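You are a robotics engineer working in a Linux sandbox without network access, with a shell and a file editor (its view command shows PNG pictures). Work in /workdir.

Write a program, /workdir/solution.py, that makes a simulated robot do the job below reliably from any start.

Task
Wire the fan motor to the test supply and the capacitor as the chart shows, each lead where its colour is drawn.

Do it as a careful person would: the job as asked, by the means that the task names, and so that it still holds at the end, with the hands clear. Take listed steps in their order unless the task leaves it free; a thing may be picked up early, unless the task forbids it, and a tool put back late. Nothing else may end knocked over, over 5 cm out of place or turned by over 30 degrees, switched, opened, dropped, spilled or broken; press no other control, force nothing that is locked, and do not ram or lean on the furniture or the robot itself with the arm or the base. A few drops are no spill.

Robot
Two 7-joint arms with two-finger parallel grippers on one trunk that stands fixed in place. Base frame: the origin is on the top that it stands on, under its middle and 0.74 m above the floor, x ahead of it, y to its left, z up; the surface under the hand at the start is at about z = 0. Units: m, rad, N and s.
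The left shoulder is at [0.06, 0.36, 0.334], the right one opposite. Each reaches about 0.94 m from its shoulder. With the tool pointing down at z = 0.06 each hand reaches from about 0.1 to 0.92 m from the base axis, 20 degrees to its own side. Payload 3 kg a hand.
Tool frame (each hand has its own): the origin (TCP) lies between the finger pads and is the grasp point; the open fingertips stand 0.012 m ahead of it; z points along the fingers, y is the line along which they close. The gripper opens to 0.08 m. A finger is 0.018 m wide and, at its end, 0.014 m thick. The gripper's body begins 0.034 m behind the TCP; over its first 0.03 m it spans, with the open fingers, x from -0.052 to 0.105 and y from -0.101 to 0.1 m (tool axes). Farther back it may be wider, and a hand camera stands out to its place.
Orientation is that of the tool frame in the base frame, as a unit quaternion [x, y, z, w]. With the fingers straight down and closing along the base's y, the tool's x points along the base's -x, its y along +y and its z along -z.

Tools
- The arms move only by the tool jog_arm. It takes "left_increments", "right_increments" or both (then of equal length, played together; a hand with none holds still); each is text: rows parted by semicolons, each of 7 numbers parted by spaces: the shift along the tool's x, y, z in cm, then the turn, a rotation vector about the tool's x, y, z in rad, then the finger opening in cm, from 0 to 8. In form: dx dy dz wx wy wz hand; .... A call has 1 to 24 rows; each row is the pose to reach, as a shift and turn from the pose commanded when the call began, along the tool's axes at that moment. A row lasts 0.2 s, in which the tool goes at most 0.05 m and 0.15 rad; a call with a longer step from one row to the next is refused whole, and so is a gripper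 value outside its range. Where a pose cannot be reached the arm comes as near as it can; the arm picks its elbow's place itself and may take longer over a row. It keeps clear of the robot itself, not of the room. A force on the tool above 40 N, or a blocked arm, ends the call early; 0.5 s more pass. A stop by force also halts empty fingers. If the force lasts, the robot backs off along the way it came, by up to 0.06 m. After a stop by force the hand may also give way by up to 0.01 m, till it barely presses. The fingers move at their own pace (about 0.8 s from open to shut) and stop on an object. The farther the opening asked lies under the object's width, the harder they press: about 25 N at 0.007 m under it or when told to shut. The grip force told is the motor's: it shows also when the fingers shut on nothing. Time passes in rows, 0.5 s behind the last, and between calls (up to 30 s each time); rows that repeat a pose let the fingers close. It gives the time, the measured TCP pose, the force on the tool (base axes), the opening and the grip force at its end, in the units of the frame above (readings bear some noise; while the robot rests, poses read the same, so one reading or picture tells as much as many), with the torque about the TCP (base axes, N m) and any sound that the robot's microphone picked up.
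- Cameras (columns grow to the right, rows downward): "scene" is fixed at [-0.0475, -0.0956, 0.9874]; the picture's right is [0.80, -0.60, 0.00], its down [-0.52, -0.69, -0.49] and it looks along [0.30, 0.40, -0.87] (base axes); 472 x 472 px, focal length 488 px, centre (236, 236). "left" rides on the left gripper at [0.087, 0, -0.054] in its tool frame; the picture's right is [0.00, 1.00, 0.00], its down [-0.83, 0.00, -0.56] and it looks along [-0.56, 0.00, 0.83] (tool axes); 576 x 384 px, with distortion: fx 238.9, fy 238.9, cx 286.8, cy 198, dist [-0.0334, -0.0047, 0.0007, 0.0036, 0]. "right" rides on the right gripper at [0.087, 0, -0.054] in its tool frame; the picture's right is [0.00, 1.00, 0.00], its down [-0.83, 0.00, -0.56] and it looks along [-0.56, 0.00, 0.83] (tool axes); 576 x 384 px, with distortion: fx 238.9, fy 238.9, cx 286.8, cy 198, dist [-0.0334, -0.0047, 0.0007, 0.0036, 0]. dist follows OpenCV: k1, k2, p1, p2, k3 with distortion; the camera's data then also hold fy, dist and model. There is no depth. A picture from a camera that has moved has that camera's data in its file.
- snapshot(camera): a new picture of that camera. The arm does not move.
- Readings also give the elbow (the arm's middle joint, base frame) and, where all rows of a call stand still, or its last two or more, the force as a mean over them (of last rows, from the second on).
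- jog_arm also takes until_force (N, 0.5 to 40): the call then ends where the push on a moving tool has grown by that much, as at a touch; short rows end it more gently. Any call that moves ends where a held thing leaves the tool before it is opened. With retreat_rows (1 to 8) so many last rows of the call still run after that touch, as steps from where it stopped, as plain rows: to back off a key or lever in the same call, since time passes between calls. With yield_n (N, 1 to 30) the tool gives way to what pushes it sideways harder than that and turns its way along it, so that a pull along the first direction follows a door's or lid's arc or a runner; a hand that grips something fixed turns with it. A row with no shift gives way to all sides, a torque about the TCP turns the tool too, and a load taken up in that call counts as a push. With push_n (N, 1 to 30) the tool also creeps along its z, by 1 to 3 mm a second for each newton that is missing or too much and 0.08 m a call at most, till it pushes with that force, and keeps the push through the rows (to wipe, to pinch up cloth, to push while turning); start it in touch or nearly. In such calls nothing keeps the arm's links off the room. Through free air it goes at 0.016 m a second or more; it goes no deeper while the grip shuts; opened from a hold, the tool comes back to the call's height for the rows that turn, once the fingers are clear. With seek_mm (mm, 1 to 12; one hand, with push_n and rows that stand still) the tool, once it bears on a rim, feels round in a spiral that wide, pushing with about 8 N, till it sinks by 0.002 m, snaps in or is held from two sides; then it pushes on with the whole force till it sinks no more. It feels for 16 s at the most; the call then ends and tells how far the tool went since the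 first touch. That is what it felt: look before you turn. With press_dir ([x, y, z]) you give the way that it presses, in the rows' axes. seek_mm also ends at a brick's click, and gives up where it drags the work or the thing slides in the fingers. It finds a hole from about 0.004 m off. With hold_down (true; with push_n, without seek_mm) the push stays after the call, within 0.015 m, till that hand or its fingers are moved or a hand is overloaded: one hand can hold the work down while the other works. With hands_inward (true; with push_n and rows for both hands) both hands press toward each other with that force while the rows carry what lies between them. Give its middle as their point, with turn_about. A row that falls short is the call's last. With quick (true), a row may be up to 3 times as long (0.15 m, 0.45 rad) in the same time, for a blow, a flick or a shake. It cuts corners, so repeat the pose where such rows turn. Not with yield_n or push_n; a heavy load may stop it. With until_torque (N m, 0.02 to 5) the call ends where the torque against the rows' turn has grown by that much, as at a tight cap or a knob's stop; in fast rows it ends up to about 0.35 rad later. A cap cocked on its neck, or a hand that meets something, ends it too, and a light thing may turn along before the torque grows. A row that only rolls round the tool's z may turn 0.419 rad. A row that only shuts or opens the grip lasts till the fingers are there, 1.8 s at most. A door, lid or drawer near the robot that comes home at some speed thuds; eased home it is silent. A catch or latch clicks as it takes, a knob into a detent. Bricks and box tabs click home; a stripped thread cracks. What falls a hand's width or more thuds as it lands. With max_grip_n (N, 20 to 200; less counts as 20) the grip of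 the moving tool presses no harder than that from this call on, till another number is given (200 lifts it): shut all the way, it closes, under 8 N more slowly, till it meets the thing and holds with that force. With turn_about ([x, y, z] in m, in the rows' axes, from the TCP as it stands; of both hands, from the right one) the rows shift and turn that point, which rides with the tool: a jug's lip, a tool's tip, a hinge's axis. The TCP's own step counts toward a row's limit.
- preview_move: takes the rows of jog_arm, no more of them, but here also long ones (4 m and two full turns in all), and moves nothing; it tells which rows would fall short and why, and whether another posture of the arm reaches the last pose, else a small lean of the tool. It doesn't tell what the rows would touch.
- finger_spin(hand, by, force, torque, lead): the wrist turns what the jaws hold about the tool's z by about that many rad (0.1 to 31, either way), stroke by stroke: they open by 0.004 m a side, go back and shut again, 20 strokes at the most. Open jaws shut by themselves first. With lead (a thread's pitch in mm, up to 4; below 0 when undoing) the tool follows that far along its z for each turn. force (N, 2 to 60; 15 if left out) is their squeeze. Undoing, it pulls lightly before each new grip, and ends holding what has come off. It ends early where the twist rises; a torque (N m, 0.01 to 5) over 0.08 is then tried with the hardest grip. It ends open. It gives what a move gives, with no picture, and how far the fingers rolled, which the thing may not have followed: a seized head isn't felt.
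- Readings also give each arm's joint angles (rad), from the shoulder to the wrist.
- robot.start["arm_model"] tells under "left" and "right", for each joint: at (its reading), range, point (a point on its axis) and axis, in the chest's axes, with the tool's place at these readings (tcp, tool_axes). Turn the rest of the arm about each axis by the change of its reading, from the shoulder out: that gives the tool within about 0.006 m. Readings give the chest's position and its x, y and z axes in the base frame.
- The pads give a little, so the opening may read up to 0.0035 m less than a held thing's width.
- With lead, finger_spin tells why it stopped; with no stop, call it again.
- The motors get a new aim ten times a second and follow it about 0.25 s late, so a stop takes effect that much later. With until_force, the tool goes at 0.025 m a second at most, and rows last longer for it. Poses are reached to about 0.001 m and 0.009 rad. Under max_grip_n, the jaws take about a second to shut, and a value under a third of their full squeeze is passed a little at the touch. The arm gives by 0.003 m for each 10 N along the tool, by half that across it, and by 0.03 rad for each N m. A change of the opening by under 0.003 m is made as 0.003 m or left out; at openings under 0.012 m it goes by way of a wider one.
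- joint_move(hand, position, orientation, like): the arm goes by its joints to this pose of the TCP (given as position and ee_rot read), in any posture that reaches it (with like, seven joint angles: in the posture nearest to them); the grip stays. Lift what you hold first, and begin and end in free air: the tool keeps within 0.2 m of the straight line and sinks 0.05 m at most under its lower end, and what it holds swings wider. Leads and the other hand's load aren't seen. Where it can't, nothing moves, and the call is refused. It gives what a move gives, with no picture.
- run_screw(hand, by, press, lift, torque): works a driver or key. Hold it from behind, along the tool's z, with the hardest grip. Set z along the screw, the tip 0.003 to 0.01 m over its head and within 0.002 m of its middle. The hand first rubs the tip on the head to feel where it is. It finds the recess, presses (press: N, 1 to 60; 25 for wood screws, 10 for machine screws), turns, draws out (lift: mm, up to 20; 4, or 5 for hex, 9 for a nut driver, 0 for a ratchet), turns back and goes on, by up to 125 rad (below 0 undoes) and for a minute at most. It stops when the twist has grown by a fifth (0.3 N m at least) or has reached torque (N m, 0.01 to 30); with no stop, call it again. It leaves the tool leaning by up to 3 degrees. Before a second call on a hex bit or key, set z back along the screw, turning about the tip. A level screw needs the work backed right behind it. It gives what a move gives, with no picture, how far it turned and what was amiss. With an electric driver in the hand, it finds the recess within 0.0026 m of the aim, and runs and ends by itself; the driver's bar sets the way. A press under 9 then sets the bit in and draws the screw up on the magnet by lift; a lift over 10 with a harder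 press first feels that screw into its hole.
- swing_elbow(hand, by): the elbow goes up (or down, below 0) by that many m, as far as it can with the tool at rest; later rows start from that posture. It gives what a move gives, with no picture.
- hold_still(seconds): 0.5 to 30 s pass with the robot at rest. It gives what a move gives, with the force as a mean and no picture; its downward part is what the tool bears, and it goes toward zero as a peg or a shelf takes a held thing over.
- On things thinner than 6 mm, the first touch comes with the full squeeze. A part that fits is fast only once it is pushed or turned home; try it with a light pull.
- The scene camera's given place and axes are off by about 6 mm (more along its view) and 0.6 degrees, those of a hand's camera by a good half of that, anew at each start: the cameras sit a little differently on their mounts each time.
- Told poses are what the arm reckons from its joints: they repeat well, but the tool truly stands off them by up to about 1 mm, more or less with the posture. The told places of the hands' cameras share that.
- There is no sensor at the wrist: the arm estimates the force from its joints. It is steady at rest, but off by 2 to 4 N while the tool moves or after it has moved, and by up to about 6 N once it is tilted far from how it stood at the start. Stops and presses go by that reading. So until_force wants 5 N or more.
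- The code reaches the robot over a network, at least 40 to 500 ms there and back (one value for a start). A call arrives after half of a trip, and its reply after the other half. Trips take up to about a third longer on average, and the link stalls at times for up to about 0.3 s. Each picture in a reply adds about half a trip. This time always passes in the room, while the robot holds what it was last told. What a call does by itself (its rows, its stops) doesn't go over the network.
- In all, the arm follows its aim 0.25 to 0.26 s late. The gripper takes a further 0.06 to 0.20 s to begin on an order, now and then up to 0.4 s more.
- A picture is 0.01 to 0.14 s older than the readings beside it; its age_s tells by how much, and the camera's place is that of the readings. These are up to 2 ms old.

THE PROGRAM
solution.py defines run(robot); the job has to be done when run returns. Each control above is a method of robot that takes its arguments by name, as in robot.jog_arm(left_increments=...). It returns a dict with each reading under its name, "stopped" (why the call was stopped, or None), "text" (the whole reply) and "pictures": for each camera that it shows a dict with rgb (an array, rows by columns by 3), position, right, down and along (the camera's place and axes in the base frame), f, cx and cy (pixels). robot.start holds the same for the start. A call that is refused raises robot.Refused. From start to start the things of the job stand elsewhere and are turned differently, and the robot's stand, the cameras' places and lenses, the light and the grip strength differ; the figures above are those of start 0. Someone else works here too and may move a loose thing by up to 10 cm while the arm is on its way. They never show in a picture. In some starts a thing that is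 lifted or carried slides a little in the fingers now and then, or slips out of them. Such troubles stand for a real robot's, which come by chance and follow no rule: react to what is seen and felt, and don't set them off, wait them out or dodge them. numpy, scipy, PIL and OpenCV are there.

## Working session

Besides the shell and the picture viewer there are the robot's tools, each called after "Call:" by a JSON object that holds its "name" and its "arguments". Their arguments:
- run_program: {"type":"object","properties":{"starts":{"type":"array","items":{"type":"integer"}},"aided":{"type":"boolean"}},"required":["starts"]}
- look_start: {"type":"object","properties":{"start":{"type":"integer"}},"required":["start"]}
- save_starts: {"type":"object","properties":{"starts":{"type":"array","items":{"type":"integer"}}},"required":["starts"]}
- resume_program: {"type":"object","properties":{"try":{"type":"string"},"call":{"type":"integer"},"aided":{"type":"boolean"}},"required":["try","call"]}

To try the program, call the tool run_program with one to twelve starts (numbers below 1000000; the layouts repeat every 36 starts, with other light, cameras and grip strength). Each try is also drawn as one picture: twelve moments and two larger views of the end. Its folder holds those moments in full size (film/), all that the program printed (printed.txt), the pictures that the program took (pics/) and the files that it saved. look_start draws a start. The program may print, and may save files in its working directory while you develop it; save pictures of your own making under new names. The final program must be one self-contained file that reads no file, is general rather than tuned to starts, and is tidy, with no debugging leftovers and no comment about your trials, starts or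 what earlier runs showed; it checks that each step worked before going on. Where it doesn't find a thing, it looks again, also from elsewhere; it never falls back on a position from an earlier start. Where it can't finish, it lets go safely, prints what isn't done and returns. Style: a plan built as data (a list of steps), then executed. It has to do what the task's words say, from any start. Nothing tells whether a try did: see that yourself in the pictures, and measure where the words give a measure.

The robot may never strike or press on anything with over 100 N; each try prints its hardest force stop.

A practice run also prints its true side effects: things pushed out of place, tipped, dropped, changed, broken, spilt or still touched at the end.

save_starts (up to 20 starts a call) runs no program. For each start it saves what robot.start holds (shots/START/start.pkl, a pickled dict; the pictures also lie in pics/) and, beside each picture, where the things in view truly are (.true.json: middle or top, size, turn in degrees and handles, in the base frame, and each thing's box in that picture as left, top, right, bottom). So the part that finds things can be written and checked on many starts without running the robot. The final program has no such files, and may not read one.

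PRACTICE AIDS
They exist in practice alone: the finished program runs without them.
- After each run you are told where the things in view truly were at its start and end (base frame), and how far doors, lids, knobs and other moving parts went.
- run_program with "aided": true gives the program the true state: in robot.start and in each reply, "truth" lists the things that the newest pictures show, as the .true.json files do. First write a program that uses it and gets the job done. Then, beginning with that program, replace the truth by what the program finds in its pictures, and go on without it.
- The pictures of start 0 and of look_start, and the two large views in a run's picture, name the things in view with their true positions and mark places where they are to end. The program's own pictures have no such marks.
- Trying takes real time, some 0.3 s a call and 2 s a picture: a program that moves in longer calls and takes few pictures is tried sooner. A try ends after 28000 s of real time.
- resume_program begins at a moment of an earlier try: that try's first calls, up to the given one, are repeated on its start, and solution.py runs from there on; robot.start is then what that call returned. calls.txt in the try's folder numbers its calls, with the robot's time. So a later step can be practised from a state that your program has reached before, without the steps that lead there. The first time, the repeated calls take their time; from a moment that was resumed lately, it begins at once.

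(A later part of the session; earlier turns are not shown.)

View /workdir/my/scene0.png

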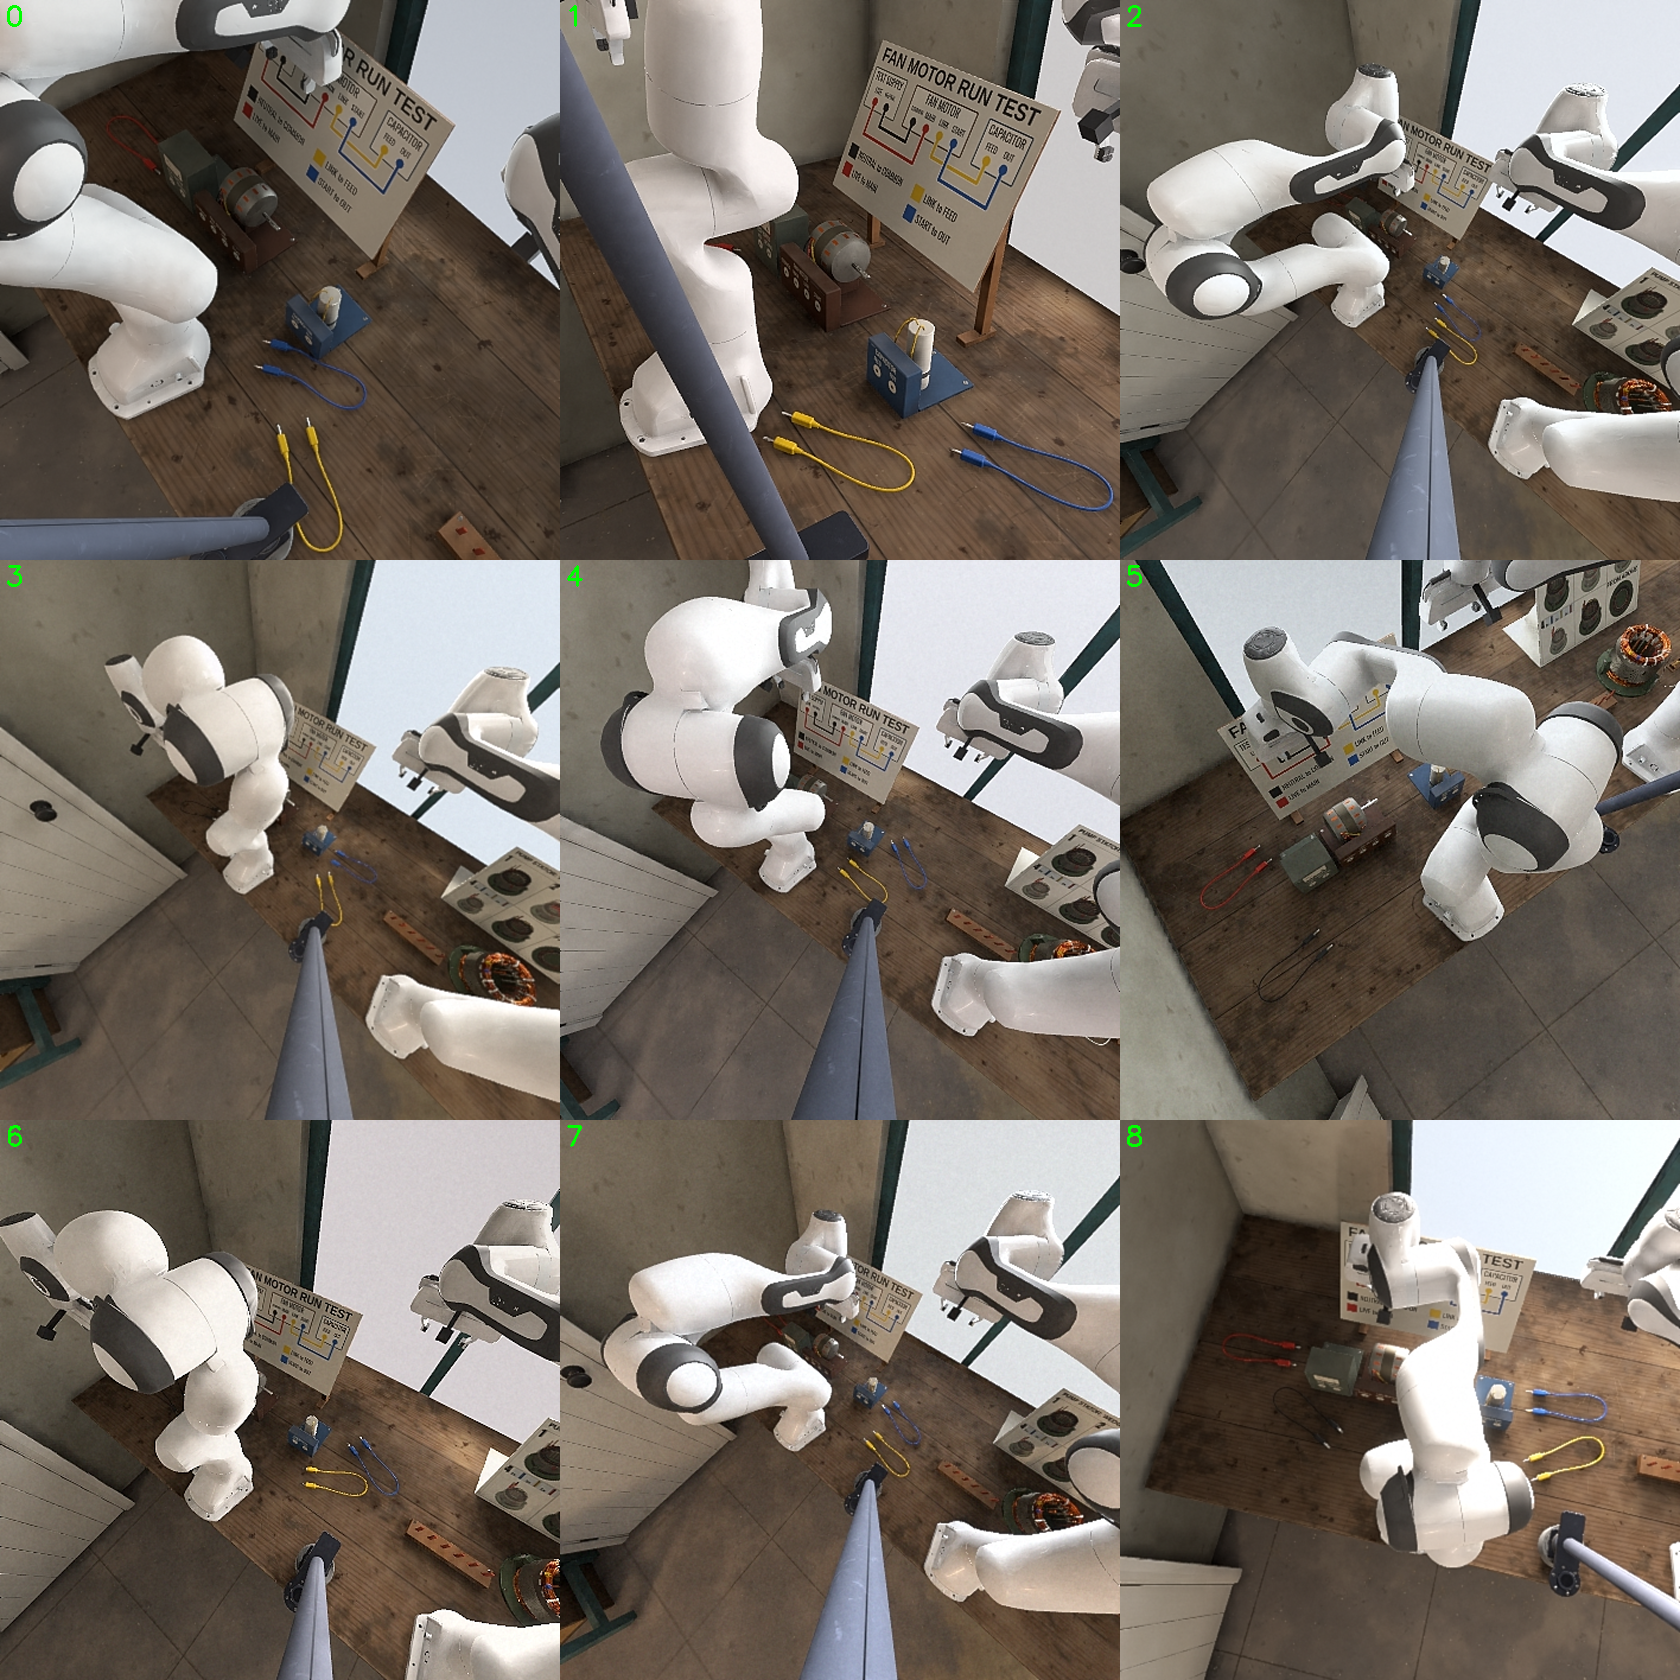

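View /workdir/my/scene1.png

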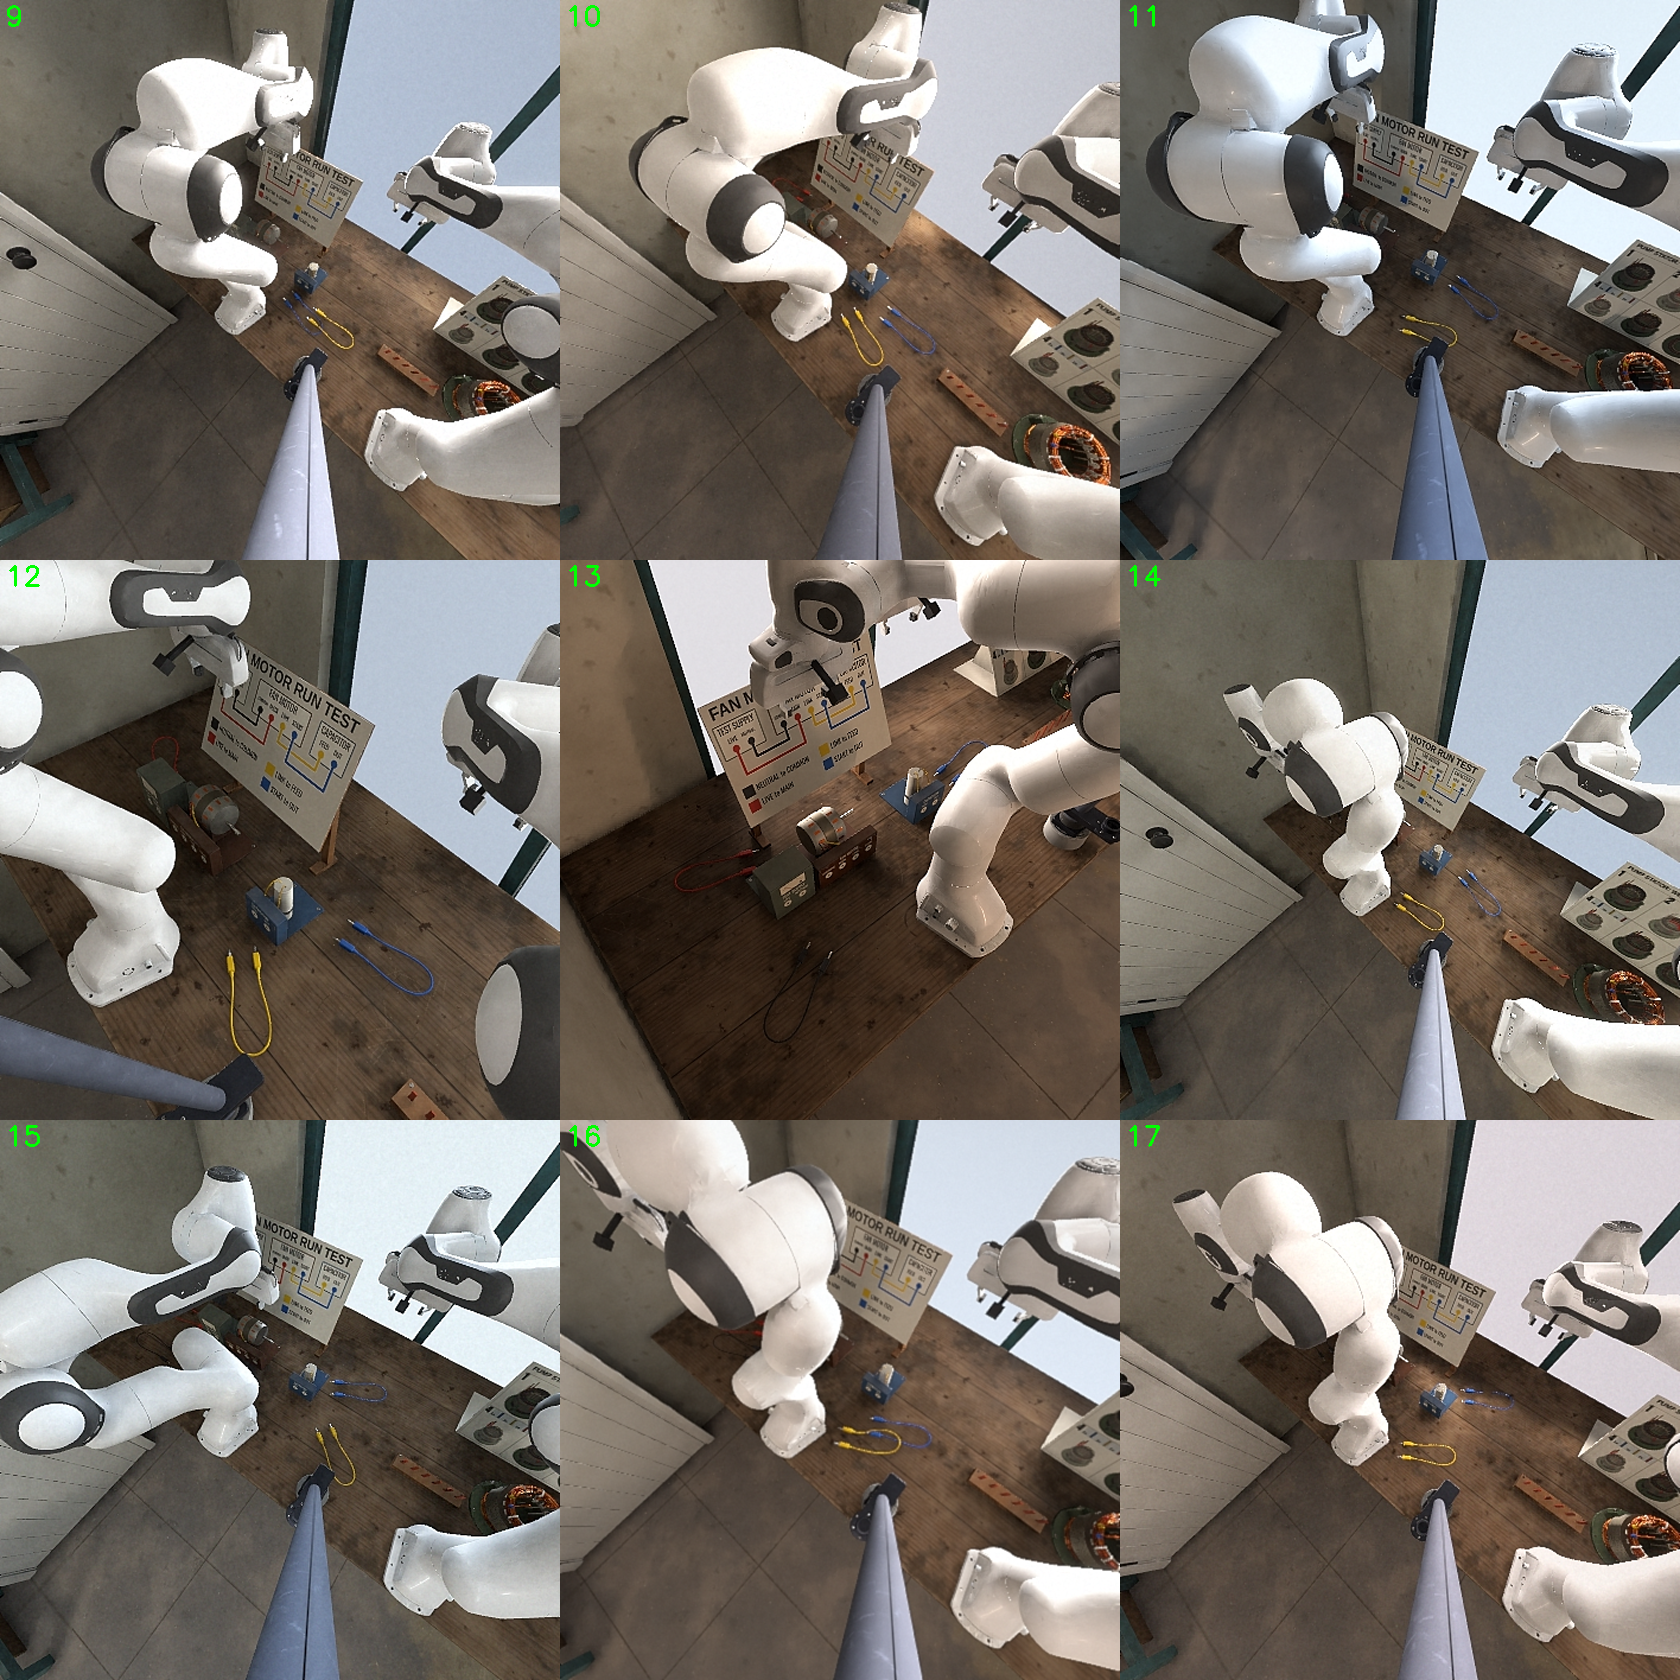

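View /workdir/my/scene3.png

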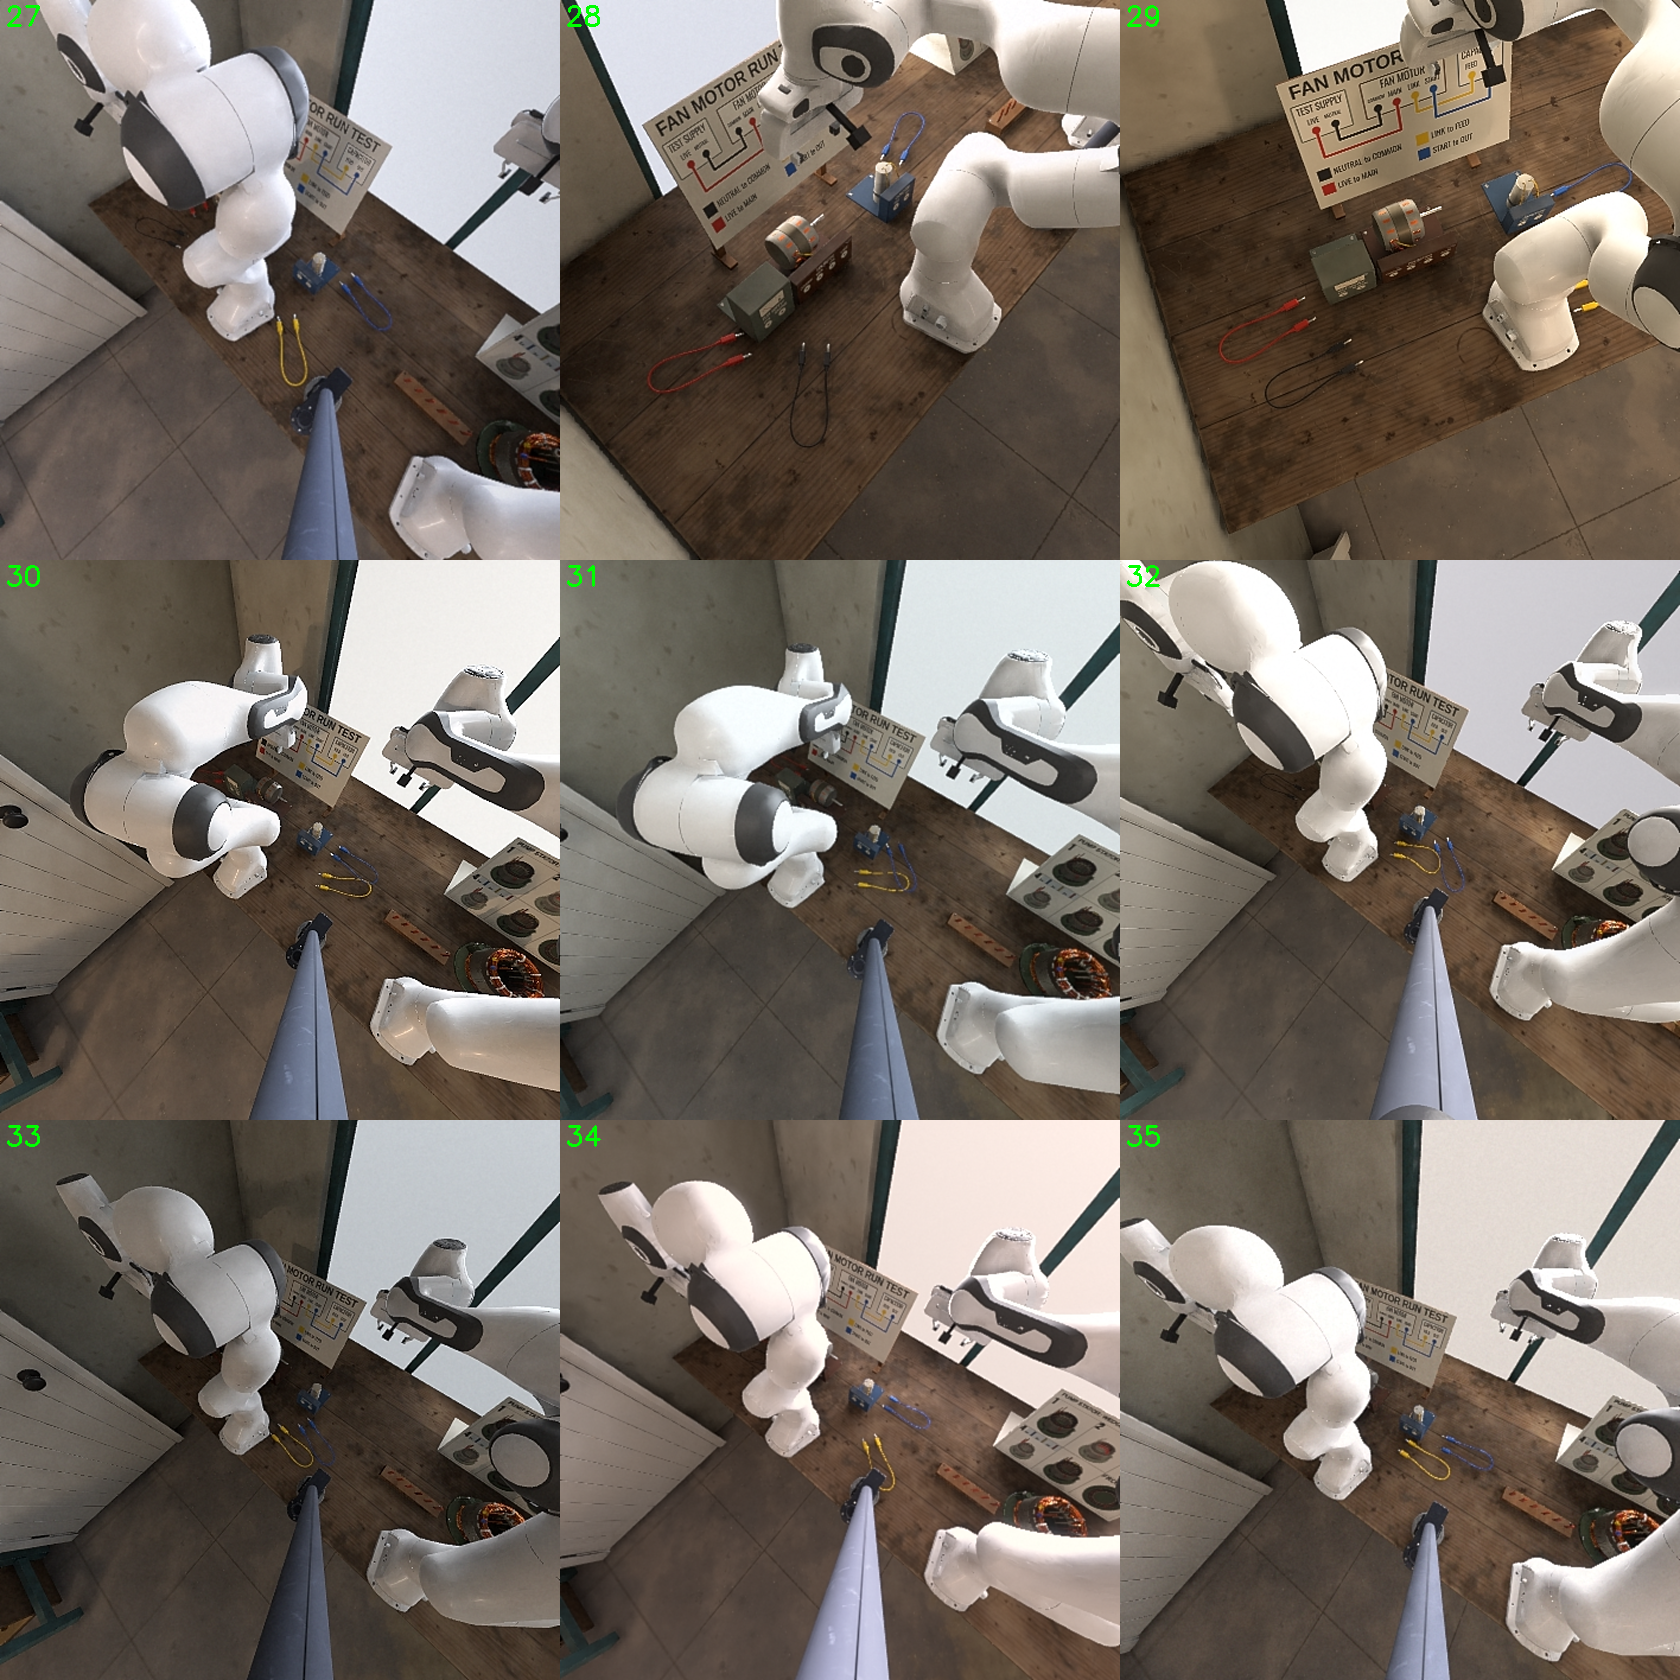

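```bash
cd /workdir; cat > my/tr.py <<'E'
import json,glob
names=set()
for s in range(36):
    t=json.load(open(f'shots/{s}/pics/000_scene.true.json'))
    out=[]
    for th in t['things']:
        names.add(th['name'])
        if 'plug' in th['name']:
            out.append(f"{th['name'][:3]}({th['centre'][0]:.3f},{th['centre'][1]:.3f},{th['yaw']:.0f})")
        elif 'lead' not in th['name']: out.append(str(th))
    print(s,' '.join(out))
print(names)
E
python3 my/tr.py
```

```text
0 red(0.258,0.757,-173) red(0.310,0.764,-173) yel(0.117,0.096,-23) yel(0.165,0.076,-23) blu(0.178,0.214,37) blu(0.219,0.245,37)
1 bla(0.025,0.738,157) bla(0.117,0.707,173) red(0.184,0.690,-141) red(0.217,0.736,-139) yel(0.088,0.217,34) yel(0.131,0.246,34) blu(0.298,0.071,31) blu(0.342,0.098,31)
2 bla(0.120,0.618,-149) bla(0.164,0.644,-149) red(0.394,0.707,-160) yel(0.147,0.053,-3) blu(0.192,0.090,-9) blu(0.244,0.082,-9)
3 bla(0.057,0.682,-156) bla(0.104,0.704,-156) red(0.382,0.788,146) red(0.425,0.758,146) blu(0.287,0.110,12) blu(0.338,0.121,12)
4 red(0.298,0.682,-174) red(0.350,0.688,-174) yel(0.157,0.163,-7) blu(0.307,0.066,-34) blu(0.350,0.037,-34)
5 bla(0.102,0.735,-171) bla(0.154,0.744,-171) red(0.390,0.751,-171) red(0.442,0.759,-171) blu(0.300,0.100,-32) blu(0.344,0.073,-32)
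6 bla(0.117,0.688,161) bla(0.166,0.671,161) red(0.360,0.783,157) red(0.408,0.763,157) yel(0.177,0.131,28) yel(0.223,0.155,28) blu(0.366,0.079,-24) blu(0.413,0.058,-24)
7 yel(0.133,0.090,-7) yel(0.185,0.084,-7) blu(0.300,0.121,-19) blu(0.349,0.104,-19)
8 bla(0.127,0.636,154) bla(0.173,0.613,154) red(0.311,0.786,-178) red(0.363,0.788,-178) yel(0.161,0.067,32) yel(0.205,0.095,32) blu(0.329,0.106,7) blu(0.381,0.112,7)
9 red(0.331,0.770,179) red(0.383,0.769,179)
10 red(0.349,0.766,-169) yel(0.099,0.227,-16) yel(0.149,0.212,-16) blu(0.199,0.123,5) blu(0.251,0.128,5)
11 red(0.393,0.672,-166) red(0.443,0.684,-166) yel(0.053,0.119,15) yel(0.103,0.133,16) blu(0.292,0.047,-12) blu(0.343,0.037,-12)
12 red(0.326,0.764,150) red(0.371,0.738,149) yel(0.166,0.206,-31) yel(0.211,0.179,-31) blu(0.369,0.087,12) blu(0.420,0.098,12)
13 bla(0.110,0.679,-154) bla(0.157,0.701,-154) red(0.407,0.673,160) red(0.455,0.654,159) blu(0.298,0.077,8) blu(0.349,0.084,8)
14 bla(0.146,0.777,153) bla(0.192,0.753,153) red(0.326,0.780,-160) red(0.375,0.798,-160) blu(0.319,0.072,-14) blu(0.369,0.060,-14)
15 bla(0.125,0.746,-179) yel(0.170,0.079,-33) yel(0.214,0.051,-33) blu(0.343,0.111,30) blu(0.388,0.136,30)
16 bla(0.092,0.657,-164) bla(0.142,0.671,-164) red(0.193,0.715,-151) red(0.239,0.740,-151) yel(0.065,0.192,26) yel(0.112,0.215,26) blu(0.159,0.138,27) blu(0.205,0.162,27)
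17 bla(0.169,0.759,164) bla(0.219,0.745,164) red(0.297,0.756,-174) red(0.348,0.761,-174) yel(0.060,0.179,33) yel(0.103,0.208,33) blu(0.438,0.157,32)
18 bla(0.125,0.749,-156) bla(0.173,0.770,-156) red(0.328,0.772,-164) red(0.379,0.786,-164) yel(0.165,0.120,-18) yel(0.214,0.104,-18) blu(0.341,0.089,14) blu(0.392,0.101,14)
19 bla(0.175,0.790,180) bla(0.227,0.789,180) red(0.287,0.778,178) red(0.339,0.776,178) yel(0.159,0.254,-34) yel(0.202,0.226,-34) blu(0.366,0.102,-4) blu(0.418,0.098,-4)
20 bla(0.152,0.696,-159) bla(0.201,0.715,-159) red(0.348,0.801,145) red(0.391,0.772,145) yel(0.165,0.234,22)
21 bla(0.106,0.743,-165) bla(0.156,0.757,-165) red(0.218,0.743,176) red(0.270,0.739,176) blu(0.367,0.094,-3) blu(0.419,0.091,-3)
22 red(0.230,0.736,178) blu(0.406,0.117,-4) blu(0.458,0.114,-4)
23 red(0.314,0.812,146) red(0.357,0.783,146) yel(0.148,0.098,-32) yel(0.192,0.071,-32) blu(0.259,0.141,-8) blu(0.311,0.134,-8)
24 red(0.377,0.809,167) red(0.428,0.797,167) yel(0.150,0.112,2) yel(0.215,0.102,-4) blu(0.264,0.137,-37) blu(0.304,0.102,-38)
25 bla(0.156,0.586,176) bla(0.208,0.582,176) red(0.309,0.707,176) red(0.361,0.704,176)
26 bla(0.208,0.687,-146) red(0.319,0.809,170) red(0.370,0.800,170) yel(0.145,0.213,25) yel(0.192,0.235,25) blu(0.365,0.145,-9) blu(0.417,0.139,-8)
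27 bla(-0.007,0.706,-159) bla(0.041,0.724,-159) red(0.132,0.778,156) red(0.179,0.757,156) yel(0.057,0.231,-36) yel(0.099,0.200,-36) blu(0.301,0.172,-10) blu(0.353,0.163,-10)
28 bla(0.130,0.628,-142) bla(0.171,0.660,-142) red(0.264,0.753,156) red(0.312,0.732,156) yel(0.131,0.123,23) yel(0.179,0.143,23) blu(0.365,0.077,19) blu(0.414,0.094,19)
29 bla(0.067,0.758,-174) bla(0.118,0.764,-174) red(0.191,0.818,-174) red(0.243,0.823,-174) yel(-0.009,0.238,-6) yel(0.042,0.233,-6) blu(0.258,0.168,4)
30 bla(0.186,0.664,-158) red(0.272,0.770,-146) red(0.315,0.799,-146) yel(0.176,0.072,27) yel(0.222,0.093,28) blu(0.313,0.108,2) blu(0.363,0.108,4)
31 red(0.399,0.718,-173) red(0.450,0.724,-173) yel(0.150,0.149,33) yel(0.193,0.178,33) blu(0.337,0.150,-39) blu(0.379,0.118,-36)
32 bla(0.055,0.721,-171) bla(0.106,0.730,-171) red(0.280,0.749,-164) red(0.330,0.763,-164) yel(0.110,0.208,25) yel(0.157,0.230,25) blu(0.229,0.106,-40)
33 bla(0.179,0.776,156) bla(0.231,0.757,156) red(0.170,0.668,163) red(0.220,0.653,163) blu(0.171,0.176,-19) blu(0.220,0.160,-19)
34 bla(0.167,0.641,-164) bla(0.217,0.656,-164) red(0.256,0.733,-173) red(0.308,0.739,-173) blu(0.329,0.122,7) blu(0.381,0.129,7)
35 bla(0.186,0.803,-171) bla(0.237,0.811,-171) red(0.312,0.791,-159) red(0.360,0.809,-159) yel(0.179,0.202,-2) yel(0.231,0.200,-2) blu(0.276,0.077,7) blu(0.328,0.083,7)
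{'blue patch lead', 'blue plug', 'black patch lead', 'red patch lead', 'yellow plug', 'red plug', 'black plug', 'yellow patch lead'}
```

```bash
cd /workdir; cat > my/zoom.py <<'E'
import pickle, numpy as np, cv2
def g(s,c='scene'): return pickle.load(open(f'shots/{s}/start.pkl','rb'))['pictures'][c]['rgb'][:,:,::-1]
def z(im,x,y,w=190,k=4):
    a=cv2.resize(im[y:y+w,x:x+w],None,fx=k,fy=k,interpolation=cv2.INTER_CUBIC)
    return (255*(a/255.)**0.7).astype(np.uint8)
cv2.imwrite('my/z.png',np.vstack([np.hstack([z(g(1),160,170),z(g(13),140,140)]),np.hstack([z(g(28),125,125),z(g(26),130,130)])]))
E
python3 my/zoom.py
```

```text
(no output)
```

View /workdir/my/z.png

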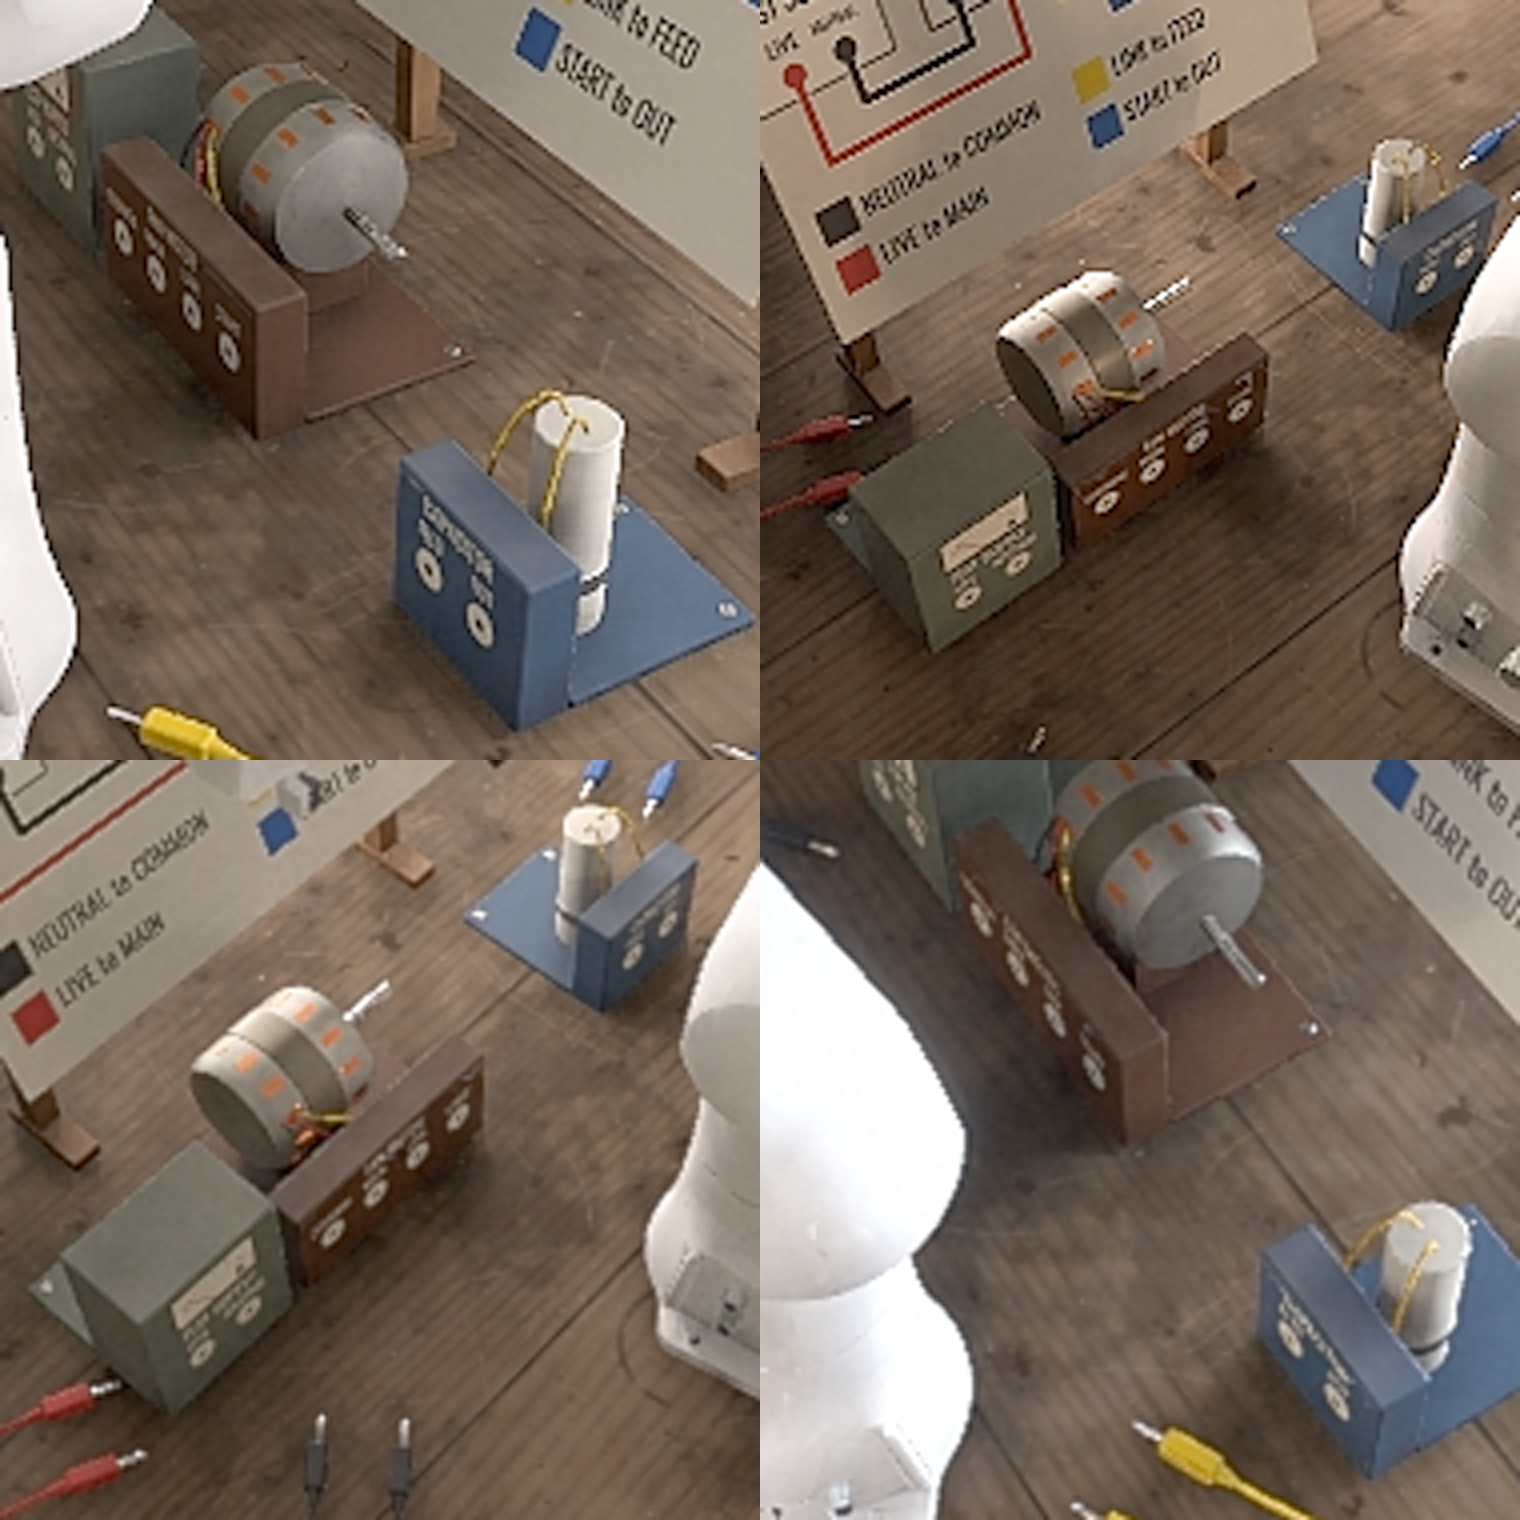

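```bash
cd /workdir; cat > my/meas.py <<'E'
import pickle, numpy as np
np.set_printoptions(precision=3,suppress=True)
def cam(s,c='scene'): return pickle.load(open(f'shots/{s}/start.pkl','rb'))['pictures'][c]
def ray(c,u,v): return c['along']+c['right']*(u-c['cx'])/c['f']+c['down']*(v-c['cy'])/c['f']
def atz(c,u,v,z=0):
    d=ray(c,u,v); return c['position']+d*(z-c['position'][2])/d[2]
def face(s,ox,oy,zx,zy,a,b,pts):
    c=cam(s); P=lambda p:(ox+(p[0]-zx)/4,oy+(p[1]-zy)/4)
    A=atz(c,*P(a));B=atz(c,*P(b)); e=(B-A)/np.linalg.norm(B-A); n=np.array([-e[1],e[0],0])
    print(s,A,B,np.linalg.norm(B-A),'yaw',np.degrees(np.arctan2(n[1],n[0])))
    for p in pts:
        d=ray(c,*P(p)); X=c['position']+d*((A-c['position'])@n)/(d@n); print('   ',X,round((X-A)@e,3))
face(1,160,170,0,0,(395,600),(520,728),[(430,570),(481,625),(400,460),(535,588)])
face(1,160,170,0,0,(103,275),(257,437),[(123,237),(157,273),(192,311),(229,351),(103,150),(258,307)])
face(13,140,140,760,0,(930,652),(1058,575),[(966,596),(1017,564),(908,558),(1055,470)])
face(13,140,140,760,0,(1078,548),(1268,440),[(1105,503),(1152,469),(1196,439),(1240,410),(1075,478),(1268,358)])
face(28,125,125,0,760,(172,1412),(290,1310),[(203,1352),(249,1310),(135,1315),(275,1200)])
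face(28,125,125,0,760,(308,1280),(482,1140),[(332,1232),(376,1191),(418,1152),(458,1115)])
face(28,125,125,0,760,(603,1010),(688,945),[(632,955),(668,920)])
c=cam(1)
print('chart legs',atz(c,160+425/4,170+145/4),atz(c,160+740/4,170+462/4))
c=cam(13)
print('chart legs',atz(c,140+(870-760)/4,140+378/4),atz(c,140+(1217-760)/4,140+170/4))
print('base', atz(c,140+(1402-760)/4,140+645/4))
c=cam(0); print('pole',atz(c,222,455))
E
python3 my/meas.py; python3 - <<'E'
import pickle,numpy as np
for s in (0,1,5):
    d=pickle.load(open(f'/workdir/shots/{s}/start.pkl','rb'))
    print(d['arm_model']['left'], d['chest axes'])
E
```

```text
1 [0.259 0.283 0.   ] [0.264 0.187 0.   ] 0.0957497499995736 yaw 2.888330923165526
    [0.26  0.257 0.039] 0.026
    [0.262 0.219 0.036] 0.064
    [0.259 0.283 0.085] 0.0
    [0.264 0.185 0.085] 0.098
1 [0.255 0.594 0.   ] [0.261 0.421 0.   ] 0.17287929976565206 yaw 1.8780913699714248
    [0.256 0.565 0.043] 0.029
    [0.258 0.526 0.041] 0.068
    [0.259 0.487 0.04 ] 0.107
    [0.26  0.448 0.038] 0.146
    [0.256 0.583 0.089] 0.01
    [0.261 0.418 0.084] 0.176
13 [0.244 0.701 0.   ] [0.237 0.601 0.   ] 0.10077006760313698 yaw -3.7142219614536853
    [0.242 0.669 0.044] 0.032
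    [0.239 0.63  0.046] 0.071
    [0.244 0.7   0.126] 0.001
    [0.237 0.596 0.13 ] 0.105
13 [0.246 0.577 0.   ] [0.231 0.416 0.   ] 0.1616921131692214 yaw -5.078452925578476
    [0.244 0.554 0.039] 0.023
    [0.24  0.516 0.049] 0.061
    [0.237 0.481 0.055] 0.097
    [0.234 0.444 0.061] 0.133
    [0.245 0.576 0.09 ] 0.001
    [0.232 0.424 0.106] 0.153
28 [0.269 0.685 0.   ] [0.265 0.585 0.   ] 0.0998849015920007 yaw -2.0321766638208505
    [0.268 0.654 0.037] 0.031
    [0.266 0.615 0.04 ] 0.07
    [0.269 0.689 0.131] -0.004
    [0.265 0.584 0.131] 0.102
28 [0.272 0.562 0.   ] [0.261 0.404 0.   ] 0.1578827508604338 yaw -4.0198322936389275
    [0.271 0.538 0.033] 0.023
    [0.268 0.5   0.04 ] 0.062
    [0.265 0.463 0.047] 0.099
    [0.263 0.427 0.053] 0.135
28 [0.271 0.262 0.   ] [ 0.263  0.173 -0.   ] 0.0889771607511021 yaw -5.0636712948566736
    [0.269 0.238 0.041] 0.024
    [0.266 0.203 0.05 ] 0.06
chart legs [0.493 0.623 0.   ] [0.464 0.281 0.   ]
chart legs [0.456 0.611 0.   ] [0.457 0.275 0.   ]
base [0.053 0.454 0.   ]
pole [-0.011 -0.004  0.   ]
{'at': [-0.26232, -0.57037, -0.04625, 2.48535, -0.0267, 1.22627, -0.29287], 'range': [[-2.86234, 2.86234], [-1.72788, 1.72788], [-2.86234, 2.86234], [0.10472, 3.03687], [-2.86234, 2.86234], [-0.57596, 3.12414], [-3.64774, 2.07694]], 'point': [[0.06, 0.36, 0.0], [0.06, 0.36, 0.0], [-0.1048, 0.3158, 0.266], [-0.0388, 0.3374, 0.3105], [0.3334, 0.4517, 0.2584], [0.3334, 0.4517, 0.2584], [0.4176, 0.477, 0.1514]], 'axis': [[0.0, 0.0, -1.0], [-0.2593, 0.9658, 0.0], [0.5215, 0.14, -0.8417], [-0.2965, 0.9547, -0.0249], [-0.9013, -0.2711, 0.3378], [-0.288, 0.9576, 0.0001], [0.0001, -0.0001, 1.0]], 'slides': [False, False, False, False, False, False, False], 'tcp': [0.4176, 0.477, 0.0514], 'tool_axes': [[-1.0, 0.0007, 0.0001], [0.0007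, 1.0, 0.0001], [-0.0001, 0.0001, -1.0]]} [[1.0, -0.0004, 0.0], [0.0004, 1.0, 0.0], [0.0, 0.0, 1.0]]
{'at': [-1.55107, -0.43563, 0.00035, 2.31186, 0.0014, 1.26589, -1.55107], 'range': [[-2.86234, 2.86234], [-1.72788, 1.72788], [-2.86234, 2.86234], [0.10472, 3.03687], [-2.86234, 2.86234], [-0.57596, 3.12414], [-3.64774, 2.07694]], 'point': [[0.06, 0.36, 0.0], [0.06, 0.36, 0.0], [0.0574, 0.2267, 0.2865], [0.0589, 0.3015, 0.3213], [0.0667, 0.6924, 0.2846], [0.0667, 0.6924, 0.2846], [0.0685, 0.7804, 0.1775]], 'axis': [[0.0, 0.0, -1.0], [-0.9998, 0.0196, 0.0], [0.0083, 0.4219, -0.9066], [-0.9998, 0.0199, 0.0001], [-0.019, -0.9535, 0.3007], [-0.9998, 0.0195, -0.0012], [-0.0012, 0.0005, 1.0]], 'slides': [False, False, False, False, False, False, False], 'tcp': [0.0686, 0.7803, 0.0775], 'tool_axes': [[-1.0, -0.0003, -0.0012], [-0.0003, 1.0, -0.0005], [0.0012, -0.0005, -1.0]]} [[1.0, -0.0004, 0.0], [0.0004, 1.0, 0.0], [0.0, 0.0, 1.0]]
{'at': [-0.37385, -0.42778, 0.0007, 2.51205, 0.00052, 1.05749, -0.3742], 'range': [[-2.86234, 2.86234], [-1.72788, 1.72788], [-2.86234, 2.86234], [0.10472, 3.03687], [-2.86234, 2.86234], [-0.57596, 3.12414], [-3.64774, 2.07694]], 'point': [[0.06, 0.36, 0.0], [0.06, 0.36, 0.0], [-0.0621, 0.3121, 0.2875], [0.0078, 0.3395, 0.3218], [0.357, 0.4762, 0.2051], [0.357, 0.4762, 0.2051], [0.439, 0.5083, 0.098]], 'axis': [[0.0, 0.0, -1.0], [-0.3651, 0.931, 0.0], [0.3863, 0.1515, -0.9099], [-0.3645, 0.9312, 0.0003], [-0.8111, -0.3176, 0.4911], [-0.3647, 0.9311, -0.0001], [0.0001, 0.0001, 1.0]], 'slides': [False, False, False, False, False, False, False], 'tcp': [0.439, 0.5083, -0.002], 'tool_axes': [[-1.0, 0.0009, 0.0001], [0.0009, 1.0, -0.0001], [-0.0001, -0.0001, -1.0]]} [[1.0, -0.0004, 0.0], [0.0004, 1.0, 0.0], [0.0, 0.0, 1.0]]
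```

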